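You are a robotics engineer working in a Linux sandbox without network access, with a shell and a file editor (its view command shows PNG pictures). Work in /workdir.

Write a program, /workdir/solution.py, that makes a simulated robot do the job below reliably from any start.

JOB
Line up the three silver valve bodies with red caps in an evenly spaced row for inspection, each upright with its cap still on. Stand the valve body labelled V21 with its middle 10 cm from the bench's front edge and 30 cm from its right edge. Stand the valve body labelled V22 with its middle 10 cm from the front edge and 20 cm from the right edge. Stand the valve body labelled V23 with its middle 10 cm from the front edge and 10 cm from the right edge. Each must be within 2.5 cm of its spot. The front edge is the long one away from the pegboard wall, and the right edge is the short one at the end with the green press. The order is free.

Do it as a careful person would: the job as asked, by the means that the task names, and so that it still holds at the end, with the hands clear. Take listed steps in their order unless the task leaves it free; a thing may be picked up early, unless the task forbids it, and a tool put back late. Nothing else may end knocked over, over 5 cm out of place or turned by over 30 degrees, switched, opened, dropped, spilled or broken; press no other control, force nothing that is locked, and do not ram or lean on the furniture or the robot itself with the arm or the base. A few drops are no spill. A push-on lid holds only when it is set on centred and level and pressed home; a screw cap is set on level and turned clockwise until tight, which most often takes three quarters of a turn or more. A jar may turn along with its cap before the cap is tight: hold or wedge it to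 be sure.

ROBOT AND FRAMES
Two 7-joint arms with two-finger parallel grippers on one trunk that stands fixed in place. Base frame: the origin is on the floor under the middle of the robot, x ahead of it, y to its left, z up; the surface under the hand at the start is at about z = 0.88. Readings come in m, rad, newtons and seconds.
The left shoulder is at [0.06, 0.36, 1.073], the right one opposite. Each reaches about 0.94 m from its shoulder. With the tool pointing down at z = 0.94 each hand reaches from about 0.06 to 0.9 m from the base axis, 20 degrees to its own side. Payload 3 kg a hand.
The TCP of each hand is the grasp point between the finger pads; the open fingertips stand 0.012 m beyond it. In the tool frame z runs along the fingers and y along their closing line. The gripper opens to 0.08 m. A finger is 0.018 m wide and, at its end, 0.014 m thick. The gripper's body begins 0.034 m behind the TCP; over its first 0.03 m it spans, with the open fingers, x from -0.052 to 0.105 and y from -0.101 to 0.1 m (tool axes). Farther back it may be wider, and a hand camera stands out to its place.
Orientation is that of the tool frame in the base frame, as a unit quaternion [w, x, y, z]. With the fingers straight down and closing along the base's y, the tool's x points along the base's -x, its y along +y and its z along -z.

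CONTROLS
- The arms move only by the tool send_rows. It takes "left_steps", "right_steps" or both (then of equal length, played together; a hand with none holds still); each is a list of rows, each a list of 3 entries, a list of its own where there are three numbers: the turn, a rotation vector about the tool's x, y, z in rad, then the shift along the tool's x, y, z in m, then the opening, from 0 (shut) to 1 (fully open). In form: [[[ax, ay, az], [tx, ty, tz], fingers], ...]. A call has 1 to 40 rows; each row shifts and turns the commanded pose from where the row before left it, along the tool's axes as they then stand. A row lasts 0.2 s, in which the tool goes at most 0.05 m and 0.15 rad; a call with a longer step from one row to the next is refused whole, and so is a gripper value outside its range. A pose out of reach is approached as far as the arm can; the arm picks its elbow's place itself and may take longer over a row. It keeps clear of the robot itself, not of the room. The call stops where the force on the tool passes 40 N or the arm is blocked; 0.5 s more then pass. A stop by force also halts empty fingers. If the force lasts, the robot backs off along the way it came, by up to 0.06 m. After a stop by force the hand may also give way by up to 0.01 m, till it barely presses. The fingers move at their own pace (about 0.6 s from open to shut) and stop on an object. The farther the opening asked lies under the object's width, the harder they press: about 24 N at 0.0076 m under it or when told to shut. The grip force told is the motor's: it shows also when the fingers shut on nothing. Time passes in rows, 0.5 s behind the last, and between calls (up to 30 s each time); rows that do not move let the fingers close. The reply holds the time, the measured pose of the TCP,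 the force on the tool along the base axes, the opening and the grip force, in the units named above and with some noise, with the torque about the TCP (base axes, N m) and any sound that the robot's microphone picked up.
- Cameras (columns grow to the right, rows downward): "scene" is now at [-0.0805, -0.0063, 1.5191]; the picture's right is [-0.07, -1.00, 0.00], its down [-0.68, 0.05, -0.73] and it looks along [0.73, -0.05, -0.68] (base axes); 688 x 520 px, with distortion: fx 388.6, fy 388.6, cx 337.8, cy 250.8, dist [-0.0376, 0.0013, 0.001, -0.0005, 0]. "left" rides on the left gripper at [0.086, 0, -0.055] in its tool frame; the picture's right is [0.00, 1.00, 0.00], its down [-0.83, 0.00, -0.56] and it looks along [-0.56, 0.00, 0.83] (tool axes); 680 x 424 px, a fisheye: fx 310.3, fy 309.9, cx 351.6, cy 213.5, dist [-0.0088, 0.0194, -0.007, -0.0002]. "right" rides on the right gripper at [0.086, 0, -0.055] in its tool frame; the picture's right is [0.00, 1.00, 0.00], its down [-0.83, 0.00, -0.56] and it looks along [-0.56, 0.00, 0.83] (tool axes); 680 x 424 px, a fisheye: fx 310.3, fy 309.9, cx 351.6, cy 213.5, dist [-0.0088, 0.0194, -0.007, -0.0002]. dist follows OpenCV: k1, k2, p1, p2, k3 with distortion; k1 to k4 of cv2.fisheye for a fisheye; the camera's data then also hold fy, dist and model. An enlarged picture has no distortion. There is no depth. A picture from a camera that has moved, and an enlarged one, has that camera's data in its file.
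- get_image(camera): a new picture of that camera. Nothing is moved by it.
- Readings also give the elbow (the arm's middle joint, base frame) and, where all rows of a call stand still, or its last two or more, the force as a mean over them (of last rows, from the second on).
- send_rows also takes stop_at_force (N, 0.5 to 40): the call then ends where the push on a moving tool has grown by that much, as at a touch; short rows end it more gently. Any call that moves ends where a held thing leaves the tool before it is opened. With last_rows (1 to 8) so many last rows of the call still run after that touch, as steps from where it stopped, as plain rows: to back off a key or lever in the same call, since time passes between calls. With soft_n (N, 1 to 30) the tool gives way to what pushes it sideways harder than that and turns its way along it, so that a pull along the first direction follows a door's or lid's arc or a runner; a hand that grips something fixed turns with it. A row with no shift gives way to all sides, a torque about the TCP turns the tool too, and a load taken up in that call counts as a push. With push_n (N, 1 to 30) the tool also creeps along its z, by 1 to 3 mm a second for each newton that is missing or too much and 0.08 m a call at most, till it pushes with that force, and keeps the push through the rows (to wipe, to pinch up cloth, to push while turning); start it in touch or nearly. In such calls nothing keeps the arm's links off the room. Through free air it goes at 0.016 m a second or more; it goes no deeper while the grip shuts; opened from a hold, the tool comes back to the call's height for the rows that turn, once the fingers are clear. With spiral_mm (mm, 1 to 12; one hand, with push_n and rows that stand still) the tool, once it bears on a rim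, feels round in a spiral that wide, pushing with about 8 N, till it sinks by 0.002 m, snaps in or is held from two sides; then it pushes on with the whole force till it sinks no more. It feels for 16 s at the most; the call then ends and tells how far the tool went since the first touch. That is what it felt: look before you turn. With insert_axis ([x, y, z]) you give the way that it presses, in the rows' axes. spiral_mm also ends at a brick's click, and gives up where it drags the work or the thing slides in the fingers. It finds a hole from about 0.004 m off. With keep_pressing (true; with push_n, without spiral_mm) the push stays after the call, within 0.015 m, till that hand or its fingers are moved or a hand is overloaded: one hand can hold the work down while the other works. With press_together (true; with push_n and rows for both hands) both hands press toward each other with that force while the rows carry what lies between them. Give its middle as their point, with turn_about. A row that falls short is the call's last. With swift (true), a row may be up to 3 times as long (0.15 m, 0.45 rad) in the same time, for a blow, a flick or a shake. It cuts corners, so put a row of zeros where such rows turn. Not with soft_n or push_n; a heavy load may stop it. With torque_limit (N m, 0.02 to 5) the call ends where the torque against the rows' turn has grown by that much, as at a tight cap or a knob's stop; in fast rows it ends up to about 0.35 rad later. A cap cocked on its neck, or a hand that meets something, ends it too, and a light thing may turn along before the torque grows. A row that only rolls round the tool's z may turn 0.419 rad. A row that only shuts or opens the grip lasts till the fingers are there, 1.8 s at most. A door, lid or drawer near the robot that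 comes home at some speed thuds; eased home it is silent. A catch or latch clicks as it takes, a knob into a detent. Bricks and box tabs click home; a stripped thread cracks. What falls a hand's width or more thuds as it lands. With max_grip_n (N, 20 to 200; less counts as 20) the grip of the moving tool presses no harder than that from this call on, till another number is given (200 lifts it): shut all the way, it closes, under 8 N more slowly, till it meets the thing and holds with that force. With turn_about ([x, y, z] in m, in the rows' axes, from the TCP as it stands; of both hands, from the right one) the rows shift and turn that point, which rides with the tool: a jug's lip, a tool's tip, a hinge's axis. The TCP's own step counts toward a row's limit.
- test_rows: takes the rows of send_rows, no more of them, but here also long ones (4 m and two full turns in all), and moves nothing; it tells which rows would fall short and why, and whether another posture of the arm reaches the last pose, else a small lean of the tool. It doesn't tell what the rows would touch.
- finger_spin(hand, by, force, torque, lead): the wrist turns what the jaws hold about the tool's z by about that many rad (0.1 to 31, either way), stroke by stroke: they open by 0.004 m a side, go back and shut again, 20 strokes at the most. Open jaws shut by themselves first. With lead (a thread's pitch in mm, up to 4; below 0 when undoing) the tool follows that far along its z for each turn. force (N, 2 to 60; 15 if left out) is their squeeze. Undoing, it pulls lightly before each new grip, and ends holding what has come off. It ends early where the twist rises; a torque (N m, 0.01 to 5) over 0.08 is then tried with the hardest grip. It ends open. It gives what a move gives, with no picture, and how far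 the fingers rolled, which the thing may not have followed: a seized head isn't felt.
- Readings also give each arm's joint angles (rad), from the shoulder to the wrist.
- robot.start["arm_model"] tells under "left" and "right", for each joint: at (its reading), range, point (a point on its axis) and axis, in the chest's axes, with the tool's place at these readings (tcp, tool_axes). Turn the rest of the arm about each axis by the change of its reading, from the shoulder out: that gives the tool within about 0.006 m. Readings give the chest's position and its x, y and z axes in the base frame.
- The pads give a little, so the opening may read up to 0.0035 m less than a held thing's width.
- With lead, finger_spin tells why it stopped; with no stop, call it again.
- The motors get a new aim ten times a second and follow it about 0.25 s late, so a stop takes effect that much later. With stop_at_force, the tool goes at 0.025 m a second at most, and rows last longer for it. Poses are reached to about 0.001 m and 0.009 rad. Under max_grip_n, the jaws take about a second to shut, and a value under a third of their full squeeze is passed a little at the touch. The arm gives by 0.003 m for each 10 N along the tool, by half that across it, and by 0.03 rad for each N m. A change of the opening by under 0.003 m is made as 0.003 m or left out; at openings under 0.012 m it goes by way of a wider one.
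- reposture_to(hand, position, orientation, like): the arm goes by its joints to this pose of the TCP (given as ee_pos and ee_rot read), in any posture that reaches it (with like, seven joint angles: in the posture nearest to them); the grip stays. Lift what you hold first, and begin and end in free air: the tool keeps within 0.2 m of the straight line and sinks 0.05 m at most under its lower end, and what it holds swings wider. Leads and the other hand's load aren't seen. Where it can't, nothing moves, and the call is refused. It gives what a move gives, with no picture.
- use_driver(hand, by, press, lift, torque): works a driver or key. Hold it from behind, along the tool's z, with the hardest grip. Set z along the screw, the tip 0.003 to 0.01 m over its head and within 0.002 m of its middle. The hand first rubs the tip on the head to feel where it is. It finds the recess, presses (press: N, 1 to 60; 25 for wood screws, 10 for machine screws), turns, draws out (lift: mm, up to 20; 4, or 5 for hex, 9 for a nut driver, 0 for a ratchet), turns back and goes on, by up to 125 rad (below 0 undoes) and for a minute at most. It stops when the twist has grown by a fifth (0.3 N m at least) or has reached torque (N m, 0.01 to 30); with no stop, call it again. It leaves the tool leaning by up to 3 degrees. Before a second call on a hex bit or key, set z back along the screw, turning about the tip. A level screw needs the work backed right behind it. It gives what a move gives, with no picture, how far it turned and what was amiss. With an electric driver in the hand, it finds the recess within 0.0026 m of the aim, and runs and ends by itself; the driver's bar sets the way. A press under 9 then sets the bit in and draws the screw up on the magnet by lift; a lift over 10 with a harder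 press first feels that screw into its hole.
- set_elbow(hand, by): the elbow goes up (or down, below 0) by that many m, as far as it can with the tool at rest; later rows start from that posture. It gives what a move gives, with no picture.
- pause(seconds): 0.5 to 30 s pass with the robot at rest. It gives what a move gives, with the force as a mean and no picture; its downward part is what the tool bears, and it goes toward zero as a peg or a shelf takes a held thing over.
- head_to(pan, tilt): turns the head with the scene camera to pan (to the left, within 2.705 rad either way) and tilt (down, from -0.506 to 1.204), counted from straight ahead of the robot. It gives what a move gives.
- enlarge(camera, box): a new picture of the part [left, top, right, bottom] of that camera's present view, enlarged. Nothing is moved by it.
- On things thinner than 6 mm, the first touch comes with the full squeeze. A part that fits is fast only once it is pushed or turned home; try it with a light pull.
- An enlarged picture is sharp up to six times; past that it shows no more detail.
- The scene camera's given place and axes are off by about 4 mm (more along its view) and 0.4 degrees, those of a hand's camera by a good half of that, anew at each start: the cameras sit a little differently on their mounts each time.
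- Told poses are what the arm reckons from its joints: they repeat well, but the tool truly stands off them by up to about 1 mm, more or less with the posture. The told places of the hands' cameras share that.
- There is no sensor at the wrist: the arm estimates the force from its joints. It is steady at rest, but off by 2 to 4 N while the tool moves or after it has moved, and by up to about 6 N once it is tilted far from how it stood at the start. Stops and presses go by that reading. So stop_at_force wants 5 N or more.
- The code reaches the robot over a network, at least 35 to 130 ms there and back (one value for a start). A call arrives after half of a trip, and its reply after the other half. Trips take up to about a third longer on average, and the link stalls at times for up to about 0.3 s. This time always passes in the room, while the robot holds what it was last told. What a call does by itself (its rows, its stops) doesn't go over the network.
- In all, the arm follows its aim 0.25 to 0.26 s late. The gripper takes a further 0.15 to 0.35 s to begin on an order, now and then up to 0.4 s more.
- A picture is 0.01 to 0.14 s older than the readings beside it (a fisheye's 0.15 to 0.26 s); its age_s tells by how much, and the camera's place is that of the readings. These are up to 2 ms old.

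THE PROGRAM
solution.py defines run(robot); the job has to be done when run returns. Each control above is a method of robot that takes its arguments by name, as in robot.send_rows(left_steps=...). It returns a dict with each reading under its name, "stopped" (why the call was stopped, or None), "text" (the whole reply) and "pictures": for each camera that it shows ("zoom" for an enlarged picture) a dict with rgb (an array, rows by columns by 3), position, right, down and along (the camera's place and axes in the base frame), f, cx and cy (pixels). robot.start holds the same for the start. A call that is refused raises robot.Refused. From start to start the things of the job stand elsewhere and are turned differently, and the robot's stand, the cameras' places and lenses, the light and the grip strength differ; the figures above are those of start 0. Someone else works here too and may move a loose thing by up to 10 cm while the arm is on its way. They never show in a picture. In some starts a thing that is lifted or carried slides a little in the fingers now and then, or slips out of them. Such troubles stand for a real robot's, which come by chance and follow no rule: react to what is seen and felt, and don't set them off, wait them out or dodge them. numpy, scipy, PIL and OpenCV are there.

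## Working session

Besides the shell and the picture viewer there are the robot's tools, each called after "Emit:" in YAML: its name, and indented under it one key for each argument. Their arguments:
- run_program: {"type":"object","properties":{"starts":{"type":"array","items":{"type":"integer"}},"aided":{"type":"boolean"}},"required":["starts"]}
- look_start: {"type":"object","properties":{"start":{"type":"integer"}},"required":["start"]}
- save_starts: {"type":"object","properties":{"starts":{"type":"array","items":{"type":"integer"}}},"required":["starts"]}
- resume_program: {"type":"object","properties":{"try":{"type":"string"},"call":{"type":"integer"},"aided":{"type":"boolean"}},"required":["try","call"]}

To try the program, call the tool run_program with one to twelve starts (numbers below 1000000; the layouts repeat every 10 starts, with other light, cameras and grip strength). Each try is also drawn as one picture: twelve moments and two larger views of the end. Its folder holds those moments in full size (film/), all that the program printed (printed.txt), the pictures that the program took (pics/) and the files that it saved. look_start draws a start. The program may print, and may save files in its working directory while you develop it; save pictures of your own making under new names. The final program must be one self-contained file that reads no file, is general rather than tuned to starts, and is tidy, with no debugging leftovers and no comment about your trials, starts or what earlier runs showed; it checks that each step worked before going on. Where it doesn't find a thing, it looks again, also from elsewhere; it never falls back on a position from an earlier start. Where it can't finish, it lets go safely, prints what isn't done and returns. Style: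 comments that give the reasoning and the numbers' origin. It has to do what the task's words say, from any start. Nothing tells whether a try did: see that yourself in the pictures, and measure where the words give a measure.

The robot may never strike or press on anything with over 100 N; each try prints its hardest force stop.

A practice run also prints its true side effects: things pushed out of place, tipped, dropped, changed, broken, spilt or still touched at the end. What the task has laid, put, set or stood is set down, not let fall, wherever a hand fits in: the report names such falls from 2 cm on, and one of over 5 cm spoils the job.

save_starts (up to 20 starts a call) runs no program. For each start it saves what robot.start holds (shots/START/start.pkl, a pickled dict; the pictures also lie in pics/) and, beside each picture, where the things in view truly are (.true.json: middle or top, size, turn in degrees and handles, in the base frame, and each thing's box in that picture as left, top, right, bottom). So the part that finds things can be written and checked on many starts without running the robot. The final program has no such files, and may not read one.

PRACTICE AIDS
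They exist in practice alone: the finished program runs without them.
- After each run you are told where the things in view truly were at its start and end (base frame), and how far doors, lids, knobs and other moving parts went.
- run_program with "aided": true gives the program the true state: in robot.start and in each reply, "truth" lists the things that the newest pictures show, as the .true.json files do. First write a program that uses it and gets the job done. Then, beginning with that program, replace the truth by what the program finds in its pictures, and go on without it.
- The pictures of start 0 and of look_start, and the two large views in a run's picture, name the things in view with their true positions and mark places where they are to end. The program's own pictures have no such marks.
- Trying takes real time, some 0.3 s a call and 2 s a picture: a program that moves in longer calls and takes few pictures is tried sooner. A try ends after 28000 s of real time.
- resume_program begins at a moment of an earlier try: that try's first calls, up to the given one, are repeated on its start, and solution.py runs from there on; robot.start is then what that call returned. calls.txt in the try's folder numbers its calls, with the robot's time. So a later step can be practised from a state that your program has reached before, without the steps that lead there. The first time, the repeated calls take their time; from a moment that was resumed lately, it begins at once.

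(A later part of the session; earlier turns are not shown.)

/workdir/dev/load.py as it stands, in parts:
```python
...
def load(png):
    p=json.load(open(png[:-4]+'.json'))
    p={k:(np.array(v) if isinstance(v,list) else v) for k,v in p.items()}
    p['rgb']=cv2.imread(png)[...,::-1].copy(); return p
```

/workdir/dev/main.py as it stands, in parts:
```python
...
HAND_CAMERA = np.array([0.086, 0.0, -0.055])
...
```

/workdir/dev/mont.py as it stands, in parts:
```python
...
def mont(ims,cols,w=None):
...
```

```bash
cd /workdir && grep -v "send_rows$\|pause$\|get_image$\|enlarge$" runs/010_start207/calls.txt | cut -c1-200; sed -n 1,8p runs/010_start207/calls.txt; python3 - <<'EOF'
import sys,glob,numpy as np
sys.path.insert(0,'dev'); from main import *; from load import load
for f in sorted(glob.glob('runs/010_start207/pics/*_left.png')):
    p=load(f); R=np.column_stack([ -0.83*p['down']-0.56*p['along'], p['right'], -0.56*p['down']+0.83*p['along']])
    print(f[-12:-9],(p['position']-R@HAND_CAMERA).round(3),end='; ')
EOF
```

```text
8 28.2 s head_to
1 3.5 s send_rows
2 10.1 s send_rows
3 12.8 s send_rows
4 16.4 s send_rows
5 23.3 s send_rows
6 24.5 s send_rows
7 27.2 s send_rows
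8 28.2 s head_to
000 [0.52  0.143 1.1  ]; 016 [ 0.399 -0.037  1.107]; 026 [0.561 0.101 1.089]; 031 [0.573 0.072 0.991]; 035 [0.572 0.072 0.925]; 046 [0.564 0.101 1.09 ]; 057 [ 0.485 -0.081  1.086]; 062 [ 0.519 -0.097  0.99 ]; 066 [ 0.518 -0.096  0.926]; 077 [ 0.477 -0.042  1.09 ]; 087 [0.561 0.104 1.089]; 092 [0.566 0.072 0.99 ]; 095 [0.568 0.073 0.926]; 116 [ 0.372 -0.016  1.09 ]; 126 [ 0.495 -0.07   1.089]; 131 [ 0.523 -0.087  0.991]; 134 [ 0.522 -0.086  0.926]; 144 [ 0.498 -0.069  1.09 ]; 155 [ 0.497 -0.069  1.092]; 160 [ 0.522 -0.089  0.99 ]; 163 [ 0.521 -0.087  0.927]; 178 [0.442 0.053 1.091]; 188 [ 0.59  -0.017  1.09 ]; 193 [ 0.617 -0.04   0.991]; 196 [ 0.617 -0.041  0.926]; 218 [ 0.301 -0.088  1.09 ]; 229 [ 0.41  -0.058  1.109]; 
```

View /workdir/runs/010_start207/film.png

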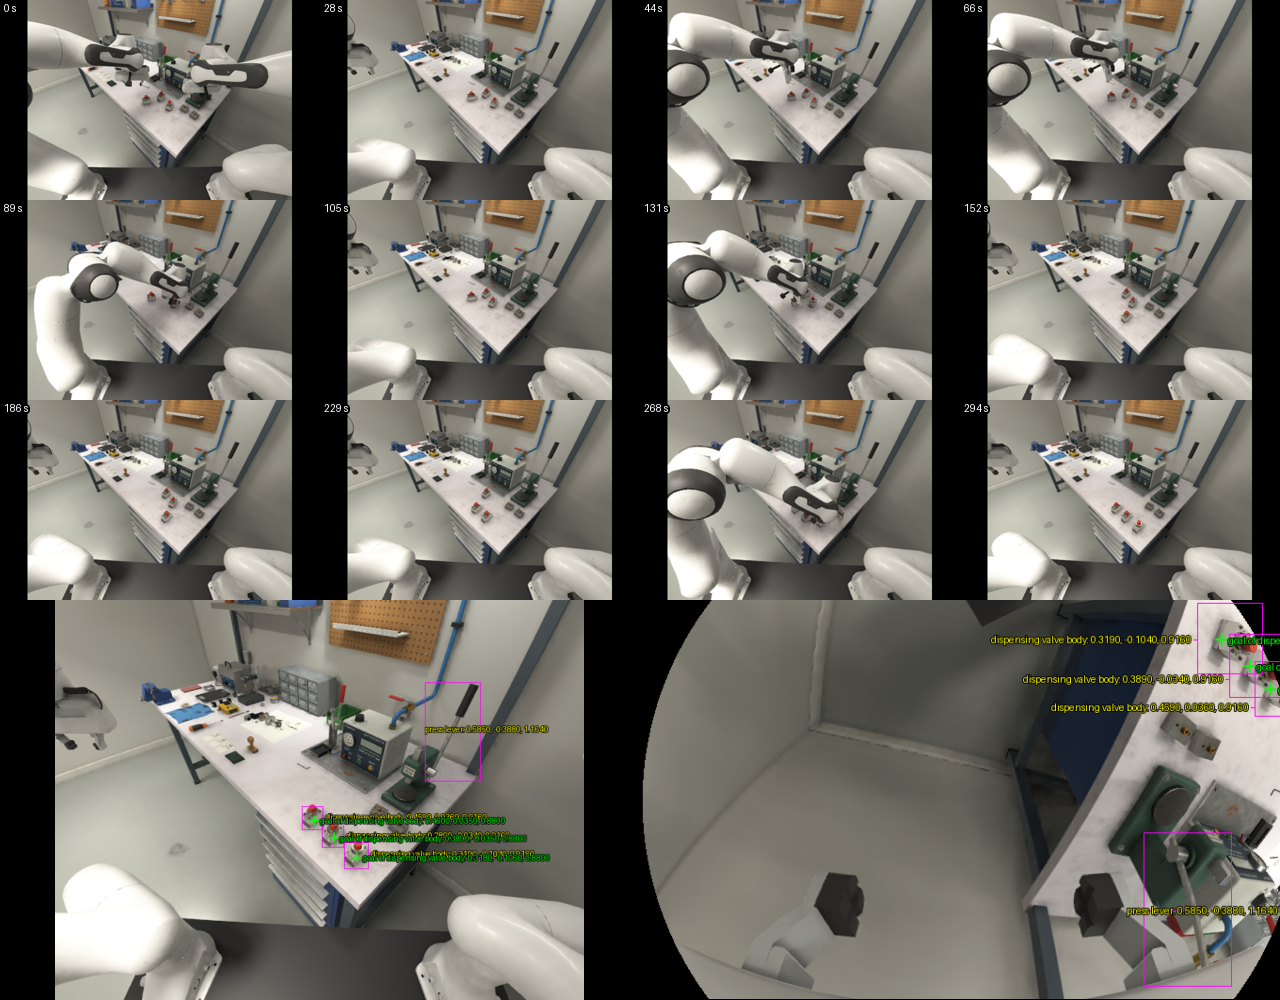

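```bash
cd /workdir && awk '{d=$2-p; p=$2; if ($4=="send_rows") printf "%s:%.1f ", $1, d; else if ($4=="pause") printf "P "; else if ($4=="get_image") printf "I ";} END{print ""}' runs/010_start207/calls.txt; python3 - <<'EOF'
import sys,cv2
sys.path.insert(0,'dev'); from mont import mont
fs=['000_scene','000_right','046_left','077_left','144_left','134_left']
cv2.imwrite('dev/a.png',mont([cv2.imread(f'runs/010_start207/pics/{f}.png') for f in fs],3,1700))
EOF
```

```text
1:3.5 2:6.6 3:2.7 4:3.6 5:6.9 6:1.2 7:2.7 I 10:4.8 P I 13:4.4 I 19:3.6 P I 23:5.1 P I 26:3.1 P I 29:1.1 30:2.4 31:1.3 32:0.9 33:1.2 34:2.1 35:0.9 P I 39:3.7 I 45:4.9 P I 49:5.9 P I 52:3.1 P I 55:1.3 56:2.0 57:1.6 58:1.2 59:0.9 60:1.9 61:1.5 P I 64:4.2 I 70:4.3 P I 74:5.8 P I 77:3.1 P I 80:1.2 81:1.9 82:1.8 83:1.7 84:1.8 85:1.7 86:1.7 87:1.8 88:1.7 89:1.8 90:2.0 91:1.0 92:1.1 93:2.2 94:0.7 P I 98:3.9 I 104:4.2 P I 108:5.0 P I 111:3.4 P I 114:1.2 115:2.2 116:1.4 117:1.1 118:1.1 119:2.1 120:0.8 P I 124:5.0 I 130:4.8 P I 134:6.0 P I 137:3.2 P I 140:1.4 141:1.7 142:1.8 143:1.7 144:1.8 145:1.7 146:1.7 147:2.2 148:1.3 149:2.4 150:0.7 P I 154:3.6 I 160:3.8 P I 164:5.3 P I 167:3.3 P I 170:1.2 171:1.7 172:1.8 173:1.9 174:1.8 175:1.7 176:1.8 177:1.7 178:1.8 179:1.7 180:1.7 181:1.8 182:1.7 183:1.8 184:2.1 185:1.2 186:2.3 187:0.8 P I 191:4.5 I 197:3.7 P I 200:4.2 I 
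```

View /workdir/dev/a.png

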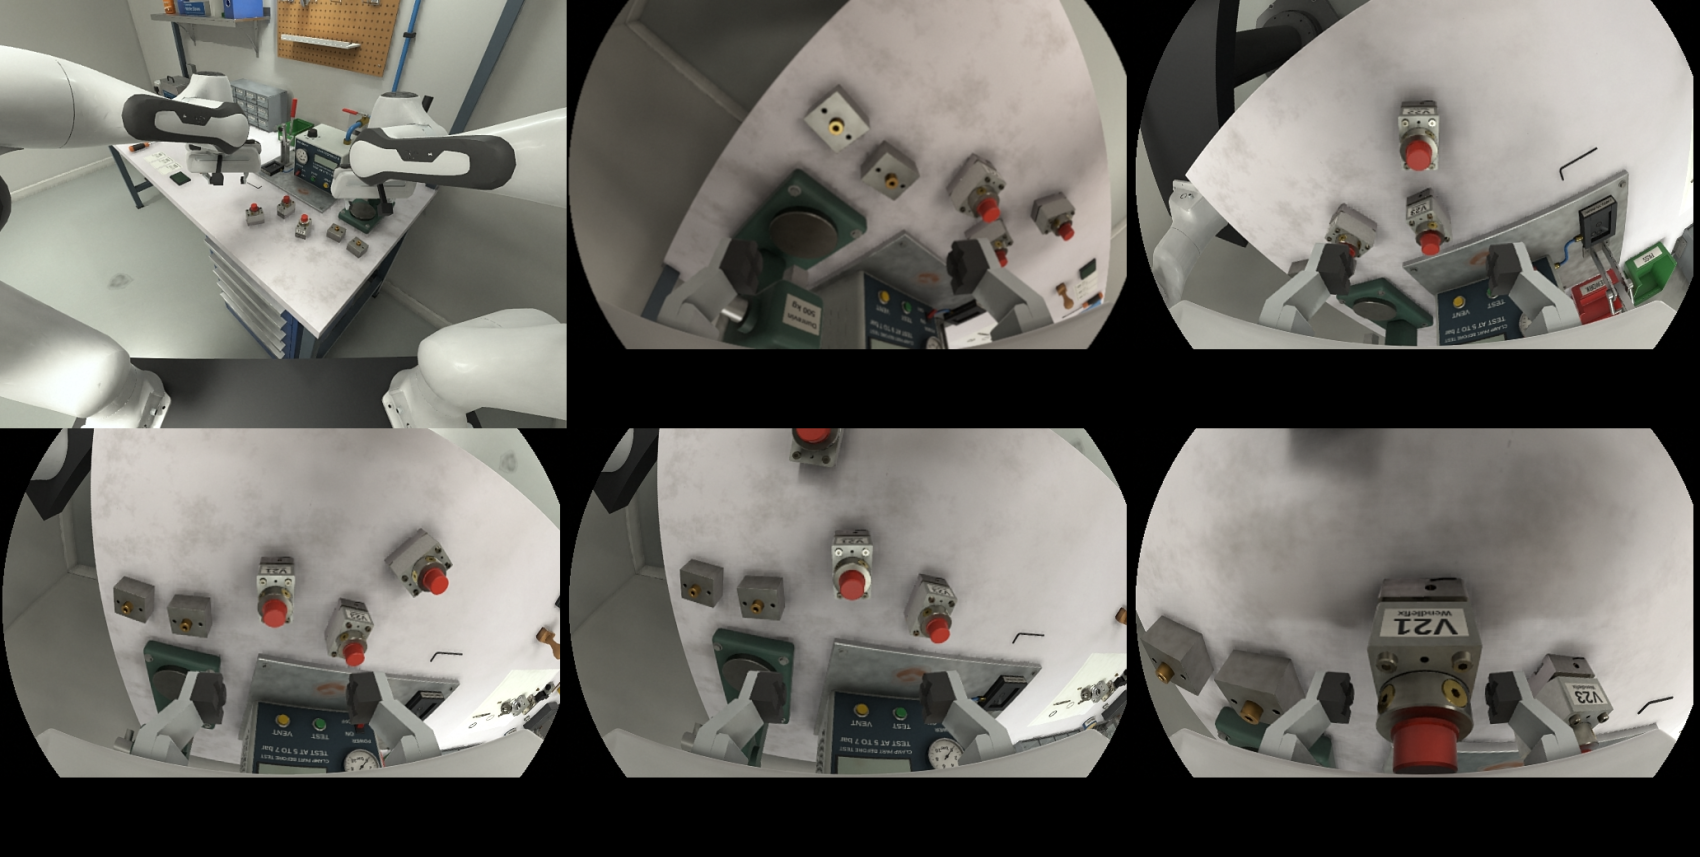

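```bash
cd /workdir && wc -l dev/main.py && sed -n 1,330p dev/main.py
```

```text
939 dev/main.py
"""Stand the valve bodies V21, V22 and V23 in a row along the bench's front edge.

The right arm is put out of the way and the left one does the work. The scene camera gives the
overview: where the valves stand, which is which, and what else lies on the bench. The hand
camera, nearer and better placed, measures the bench's corner and each valve just before it is
gripped. One valve is moved per round and each round begins with a fresh look, so a valve that
has slipped or has been moved by someone is simply found again.

Units are metres and radians, in the base frame unless said otherwise.
"""
import itertools
from dataclasses import dataclass, replace

import cv2
import numpy as np
from scipy import ndimage, optimize, sparse
from scipy.sparse.csgraph import dijkstra
from scipy.spatial.transform import Rotation

# The job: each valve's spot as (from the right edge, from the front edge).
SPOTS = {"V21": (0.30, 0.10), "V22": (0.20, 0.10), "V23": (0.10, 0.10)}
ON_SPOT = 0.010  # of the 25 mm allowed; the rest is kept for the cameras' errors
MAX_ROUNDS = 30  # three are needed; the others are for slips and moved things

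# The given height of the bench. All "heights" below count from it.
BENCH_Z = 0.88
UP = np.array([0.0, 0.0, 1.0])

# A valve's shape, triangulated from close pictures: a block with the label on one short face and
# four screws on top, a round boss, and the cap. Rings are (radius, height).
HALF_LENGTH, HALF_WIDTH, BLOCK_TOP = 0.030, 0.019, 0.045
SCREW_PLACE, SCREW_HEIGHT, SCREW_RADIUS = (0.0235, 0.0125), 0.048, 0.003
BOSS_RINGS = [(0.018, BLOCK_TOP), (0.018, 0.059)]
CAP_RINGS = [(0.0115, 0.060), (0.0115, 0.062), (0.0100, 0.076)]
CAP_MIDDLE, CAP_TOP, LABEL_HEIGHT = 0.068, 0.076, 0.0345

# The label's letters as pen strokes, in mm from the middle of each letter's foot.
GLYPHS = {
    "V": [(-3.1, 8.2), (0, 0.5), (3.1, 8.2)],
    "1": [(-2, 6.5), (0.5, 8.1), (0.5, 0.7), (-2.1, 0.7), (3.2, 0.7)],
    "2": [(-2.1, 6.6), (-1.4, 7.7), (0, 8.1), (1.5, 7.6), (2.1, 6.3), (1.4, 4.9), (-1.3, 2.5),
          (-2.3, 0.7), (2.4, 0.7)],
    "3": [(-2.1, 6.7), (-1.3, 7.8), (0, 8.1), (1.5, 7.6), (2, 6.4), (1.3, 4.9), (-0.3, 4.5),
          (1.5, 4), (2.3, 2.5), (1.6, 1.1), (0, 0.6), (-1.5, 1.1), (-2.3, 2.1)],
}
LETTER_MIDDLES = (-7.35, 0.0, 6.9)

# The robot, as given.
SHOULDER = np.array([0.06, 0.36])
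HAND_CAMERA = np.array([0.086, 0.0, -0.055])
MAX_OPENING = 0.08
# Pointing straight down, the hand gets this far from the shoulder at every height used (from the
# links' lengths); each radian of pitch outward adds the 0.2 m from the wrist to the TCP.
REACH, REACH_PER_PITCH, MAX_PITCH = 0.775, 0.2, 0.35

# The gripper's body begins 34 mm behind the TCP; this leaves it 4 mm over the cap, with the pads
# on the top 11 mm of the block.
GRIP_HEIGHT = CAP_TOP - 0.034 + 0.004
CLEAR_HEIGHT = 0.11  # the fingertips are 2 cm over the caps
HOVER_HEIGHT = 0.21  # the gripper's body is over the leak tester; lower down it feels its way
# A valve is carried clear of flat things, with room to slide a little in the fingers, but no
# higher than needed: should it fall and topple (17 mm more), it still drops less than 5 cm.
LOW_LIFT = 0.030
HIGH_LIFT = CAP_TOP + 0.015  # over the other valves, only where there is no way round
# The grip is checked after each leg of a carry. A valve that has dropped out stands with its cap
# between the fingers; one leg tilts it by 22 degrees at most, and it only topples at 36.
LEG = 0.03
TOUCH, BUMP = 6.0, 9.0  # N; the force reading wanders by up to 4 N while the arm moves

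SAME_VALVE = 0.03  # sightings nearer than this are of one valve: two can't stand within 38 mm


class Stuck(Exception):
    """The job can't be taken any further."""


# ---------------------------------------------------------------------------------------------
# Geometry and pictures

def heading(angle):
    return np.array([np.cos(angle), np.sin(angle)])


def wrap(angle, period=2 * np.pi):
    return (angle + period / 2) % period - period / 2


def gap(a, b):
    return np.linalg.norm(np.subtract(a, b), axis=-1)


def above(xy, height):
    """The points at this height over the given places on the bench."""
    xy = np.asarray(xy, float)
    return np.concatenate([xy, np.full(xy.shape[:-1] + (1,), BENCH_Z + height)], axis=-1)


def grid(origin, row_step, column_step, rows, columns):
    row, column = np.indices((rows, columns))[..., None]
    return origin + row * np.asarray(row_step) + column * np.asarray(column_step)


def project(pic, points):
    """Pixels of the points through the picture's own lens; far outside it for those not in view."""
    rays = np.asarray(points, float) - pic["position"]
    x, y, z = rays @ pic["right"], rays @ pic["down"], rays @ pic["along"]
    in_view = z > 0.2 * np.hypot(x, y)
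    z = np.where(in_view, z, 1.0)
    x, y = x / z, y / z
    r2, k = x * x + y * y + 1e-12, pic.get("dist")
    if pic.get("model") == "fisheye":
        angle = np.arctan(np.sqrt(r2))
        scale = angle * np.polyval([*k[::-1], 1.0], angle ** 2) / np.sqrt(r2)
        x, y = x * scale, y * scale
    elif k is not None:
        in_view &= r2 < 3.0  # farther out the polynomial may fold back into the picture
        scale = np.polyval([k[4], k[1], k[0], 1.0], r2)
        x, y = (x * scale + 2 * k[2] * x * y + k[3] * (r2 + 2 * x * x),
                y * scale + 2 * k[3] * x * y + k[2] * (r2 + 2 * y * y))
    pixels = np.stack([pic["cx"] + pic["f"] * x, pic["cy"] + pic.get("fy", pic["f"]) * y], axis=-1)
    return np.where(in_view[..., None], pixels, -1e4)


def colours(pic, points):
    """The picture's colours at a grid of points; black outside the picture."""
    pixels = project(pic, points).astype(np.float32)
    return cv2.remap(pic["rgb"], pixels[..., 0], pixels[..., 1], cv2.INTER_LINEAR).astype(np.float32)


def seen_at_height(pic, points, height):
    """The places where the camera's rays through the points pass the given height."""
    rays = points - pic["position"]
    return (pic["position"] + rays * (BENCH_Z + height - pic["position"][2]) / rays[..., 2:])[..., :2]


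def outline(pic, points):
    """A mask of what the convex body through these points covers in the picture."""
    hull = cv2.convexHull(np.round(project(pic, points) * 16).astype(np.int32))
    return cv2.fillConvexPoly(np.zeros(pic["rgb"].shape[:2], np.uint8), hull, 1, shift=4) > 0


def close_up(pic, centre):
    """The 15 cm round a point, free of distortion and at 0.5 mm a pixel, whichever the camera."""
    n, step = 150, 0.0005
    distance = gap(centre, pic["position"])
    along = (centre - pic["position"]) / distance
    right = np.cross(pic["down"], along)
    right /= np.linalg.norm(right)
    down = np.cross(along, right)
    points = grid(centre - n * step * (right + down), step * down, step * right, 2 * n + 1, 2 * n + 1)
    return {"position": pic["position"], "right": right, "down": down, "along": along,
            "f": distance / step, "cx": n, "cy": n, "rgb": colours(pic, points)}


# ---------------------------------------------------------------------------------------------
# Finding valves

@dataclass(eq=False)
class Valve:
    xy: np.ndarray
    yaw: float  # of its long axis, either way along it
    name: str = None
    by_hand: bool = False  # measured by the hand camera

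    def distance(self, points):
        """From places on the bench to the block's outline."""
        axes = np.array([heading(self.yaw), heading(self.yaw + np.pi / 2)])
        beyond = np.abs((points - self.xy) @ axes.T) - [HALF_LENGTH, HALF_WIDTH]
        return np.linalg.norm(np.maximum(beyond, 0), axis=-1)

    def corners(self, margin):
        """Of the block, made larger by a margin."""
        length = (HALF_LENGTH + margin) * heading(self.yaw)
        width = (HALF_WIDTH + margin) * heading(self.yaw + np.pi / 2)
        return np.array([above(self.xy + i * length + j * width, height)
                         for i, j, height in itertools.product((-1, 1), (-1, 1), (0, BLOCK_TOP))])


def nearest(valves, xy):
    """The valve that stands at this place, if any."""
    near = [valve for valve in valves if gap(valve.xy, xy) < SAME_VALVE]
    return min(near, key=lambda valve: gap(valve.xy, xy), default=None)


def ring_points(xy, rings):
    circle = heading(np.linspace(0, 2 * np.pi, 24, endpoint=False)).T
    return np.vstack([above(xy + radius * circle, height) for radius, height in rings])


def is_red(rgb):
    """By ratios, which hold in any light; the last one tells red from orange, rust and bronze."""
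    r, g, b = np.moveaxis(rgb, -1, 0)
    return (r > 45) & (r > 1.55 * g) & (r > 1.55 * b) & (g - b < 0.25 * (r - b))


def find_caps(pic, bench):
    """Places of the red blobs on the bench that are about as large as a cap would look there."""
    step = 0.0015
    places = bench.cells(step)
    red = ndimage.binary_opening(is_red(colours(pic, above(places, CAP_MIDDLE))), iterations=2)
    blobs, count = ndimage.label(red)
    caps = []
    for index in range(1, count + 1):
        blob = places[blobs == index]
        xy = blob.mean(axis=0)
        shadow = seen_at_height(pic, ring_points(xy, CAP_RINGS), CAP_MIDDLE).astype(np.float32)
        if 0.4 < len(blob) * step ** 2 / cv2.contourArea(cv2.convexHull(shadow)) < 2.0:
            caps.append(xy)
    return caps


def model_edges():
    """Points on a valve's edges and screw heads, their directions, and the faces that meet there."""
    samples = []
    corners = np.array([[1, -1], [1, 1], [-1, 1], [-1, -1]])
    sides = [(1, 0, 0), (0, 1, 0), (-1, 0, 0), (0, -1, 0)]
    for i, side in enumerate(sides):
        a, b = corners[[i, (i + 1) % 4]] * [HALF_LENGTH, HALF_WIDTH]
        for start, end, faces in (((*a, BLOCK_TOP), (*b, BLOCK_TOP), (UP, UP)),
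                                  ((*a, 0), (*b, 0), (side, side)),
                                  ((*a, 0), (*a, BLOCK_TOP), (side, sides[i - 1]))):
            direction = np.subtract(end, start) / gap(end, start)
            samples += [(start + t * direction, direction, faces)
                        for t in np.arange(0.002, gap(end, start) - 0.001, 0.0015)]
        samples += [((*(corners[i] * SCREW_PLACE + SCREW_RADIUS * heading(angle)), SCREW_HEIGHT),
                     (*heading(angle + np.pi / 2), 0), (UP, UP))
                    for angle in np.linspace(0, 2 * np.pi, 14, endpoint=False)]
    return [np.array(column, float) for column in zip(*samples)]


EDGE_POINTS, EDGE_DIRECTIONS, EDGE_FACES = model_edges()


def edge_field(view, xy):
    """Each pixel's edge direction as a doubled angle, of length 1 where it stands out from noise.

    Polished metal may look lighter or darker than the bench, so an edge's sign and strength
    tell little. The boss and the cap hide part of the block and are left out.
    """
    smooth = cv2.GaussianBlur(np.log(view["rgb"] + 10), (0, 0), 1.2)
    gx, gy = cv2.Sobel(smooth, -1, 1, 0), cv2.Sobel(smooth, -1, 0, 1)
    gxx, gyy, gxy = (gx * gx).sum(axis=-1), (gy * gy).sum(axis=-1), (gx * gy).sum(axis=-1)
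    noise = 6 * np.median((gxx + gyy)[view["rgb"].any(axis=-1)]) + 1e-6
    field = np.dstack([gxx - gyy, 2 * gxy]) / (gxx + gyy + noise)[..., None]
    field = cv2.GaussianBlur(field, (0, 0), 1.2)
    field[outline(view, ring_points(xy, BOSS_RINGS)) | outline(view, ring_points(xy, CAP_RINGS))] = 0
    return field


def edge_score(view, field, pose):
    """How well a block at (x, y, yaw) lies on the picture's edges: 0 by chance, about 0.5 if true."""
    turn = Rotation.from_euler("z", pose[2]).as_matrix().T
    points = above(pose[:2], 0) + EDGE_POINTS @ turn
    facing = np.einsum("nfi,ni->nf", EDGE_FACES @ turn, view["position"] - points).max(axis=1) > 0
    pixels = project(view, points[facing])
    dx, dy = (project(view, points[facing] + 1e-4 * EDGE_DIRECTIONS[facing] @ turn) - pixels).T
    doubled = 2 * np.arctan2(dy, dx)
    cos, sin = (ndimage.map_coordinates(field[..., i], pixels.T[::-1], order=1) for i in (0, 1))
    return -np.mean(cos * np.cos(doubled) + sin * np.sin(doubled))


def fit_block(view, xy):
    """The block that fits best under a cap at xy; None if it is under half as good as a true one."""
    field = edge_field(view, xy)
    shifts, yaws = (-0.0012, 0, 0.0012), np.radians(np.arange(0, 180, 3))
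    start = max((np.array([xy[0] + dx, xy[1] + dy, yaw])
                 for dx, dy, yaw in itertools.product(shifts, shifts, yaws)),
                key=lambda pose: edge_score(view, field, pose))
    simplex = start + np.vstack([np.zeros(3), np.diag([0.001, 0.001, 0.03])])
    best = optimize.minimize(lambda pose: -edge_score(view, field, pose), start, method="Nelder-Mead",
                             options={"initial_simplex": simplex, "xatol": 2e-4, "fatol": 1e-3})
    return Valve(best.x[:2], best.x[2]) if -best.fun > 0.25 else None


def cap_masks(view, xy):
    """What a cap at xy would cover in a close-up, and the red blob that reaches into that."""
    cap = outline(view, ring_points(xy, CAP_RINGS)) & view["rgb"].any(axis=-1)
    red = is_red(view["rgb"])
    if (red & cap).any():
        redness = view["rgb"] @ [1, -0.5, -0.5]
        red &= redness > 0.45 * np.median(redness[red & cap])  # not its dim mirror image in the boss
    return cap, ndimage.binary_propagation(red & cap, mask=red)


def overlap(a, b):
    return (a & b).sum() / max((a | b).sum(), 1)


def cap_is_at(pic, xy):
    """Whether a cap is within a centimetre or so: outlines 23 mm wide then overlap by 0.4."""
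    return overlap(*cap_masks(close_up(pic, above(xy, BLOCK_TOP)), xy)) > 0.4


def fit_valve(pic, xy):
    """The upright valve, cap on, that a red blob near xy belongs to; None if it is something else."""
    view = close_up(pic, above(xy, BLOCK_TOP))
    for _ in range(4):  # slide the model's cap onto the blob
        cap, blob = cap_masks(view, xy)
        if overlap(cap, blob) < 0.1:
            return None
        row, column = np.subtract(ndimage.center_of_mass(blob), ndimage.center_of_mass(cap))
        middle = above(xy, CAP_MIDDLE)
        pixel = (middle - view["position"]) @ view["along"] / view["f"]
        xy = seen_at_height(view, middle + pixel * (column * view["right"] + row * view["down"]), CAP_MIDDLE)
    return fit_block(view, xy) if overlap(cap, blob) > 0.65 else None


def lettering(name):
    """The name as it is printed, at 0.2 mm a pixel (drawn four times as fine, with a 1.5 mm pen)."""
    image = np.full((200, 500), 255, np.uint8)
    for letter, middle in zip(name, LETTER_MIDDLES):
        stroke = [(250 + 20 * (middle + x), 186 - 20 * y) for x, y in GLYPHS[letter]]
        cv2.polylines(image, [np.round(stroke).astype(np.int32)], False, 0, 30)
    image = cv2.resize(image, (125, 50), interpolation=cv2.INTER_AREA)
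    return cv2.GaussianBlur(image.astype(np.float32), (0, 0), 1.5)


def read_label(pic, valve):
    """The name on the short face that the camera sees; None if it is blank or in any doubt."""
    facing = max((valve.yaw, valve.yaw + np.pi), key=lambda a: heading(a) @ (pic["position"][:2] - valve.xy))
    normal, across = np.append(heading(facing), 0), np.append(heading(facing + np.pi / 2), 0)
    middle = above(valve.xy, LABEL_HEIGHT) + HALF_LENGTH * normal
    if (pic["position"] - middle) @ normal < 0.15 * gap(pic["position"], middle):
        return None
    words = {name: lettering(name) for name in SPOTS}
    matches = {name: (-1.0, -1.0) for name in SPOTS}  # of the whole name, and of its last digit
    # Seen at a slant, a small error of the yaw slopes and stretches the lettering.
    for slope, stretch in itertools.product(np.linspace(-0.12, 0.12, 7), np.linspace(0.88, 1.12, 7)):
        line = stretch * across + slope * UP
        face = colours(pic, grid(middle + 0.010 * UP - 0.018 * line, -2e-4 * UP, 2e-4 * line, 100, 180))
```

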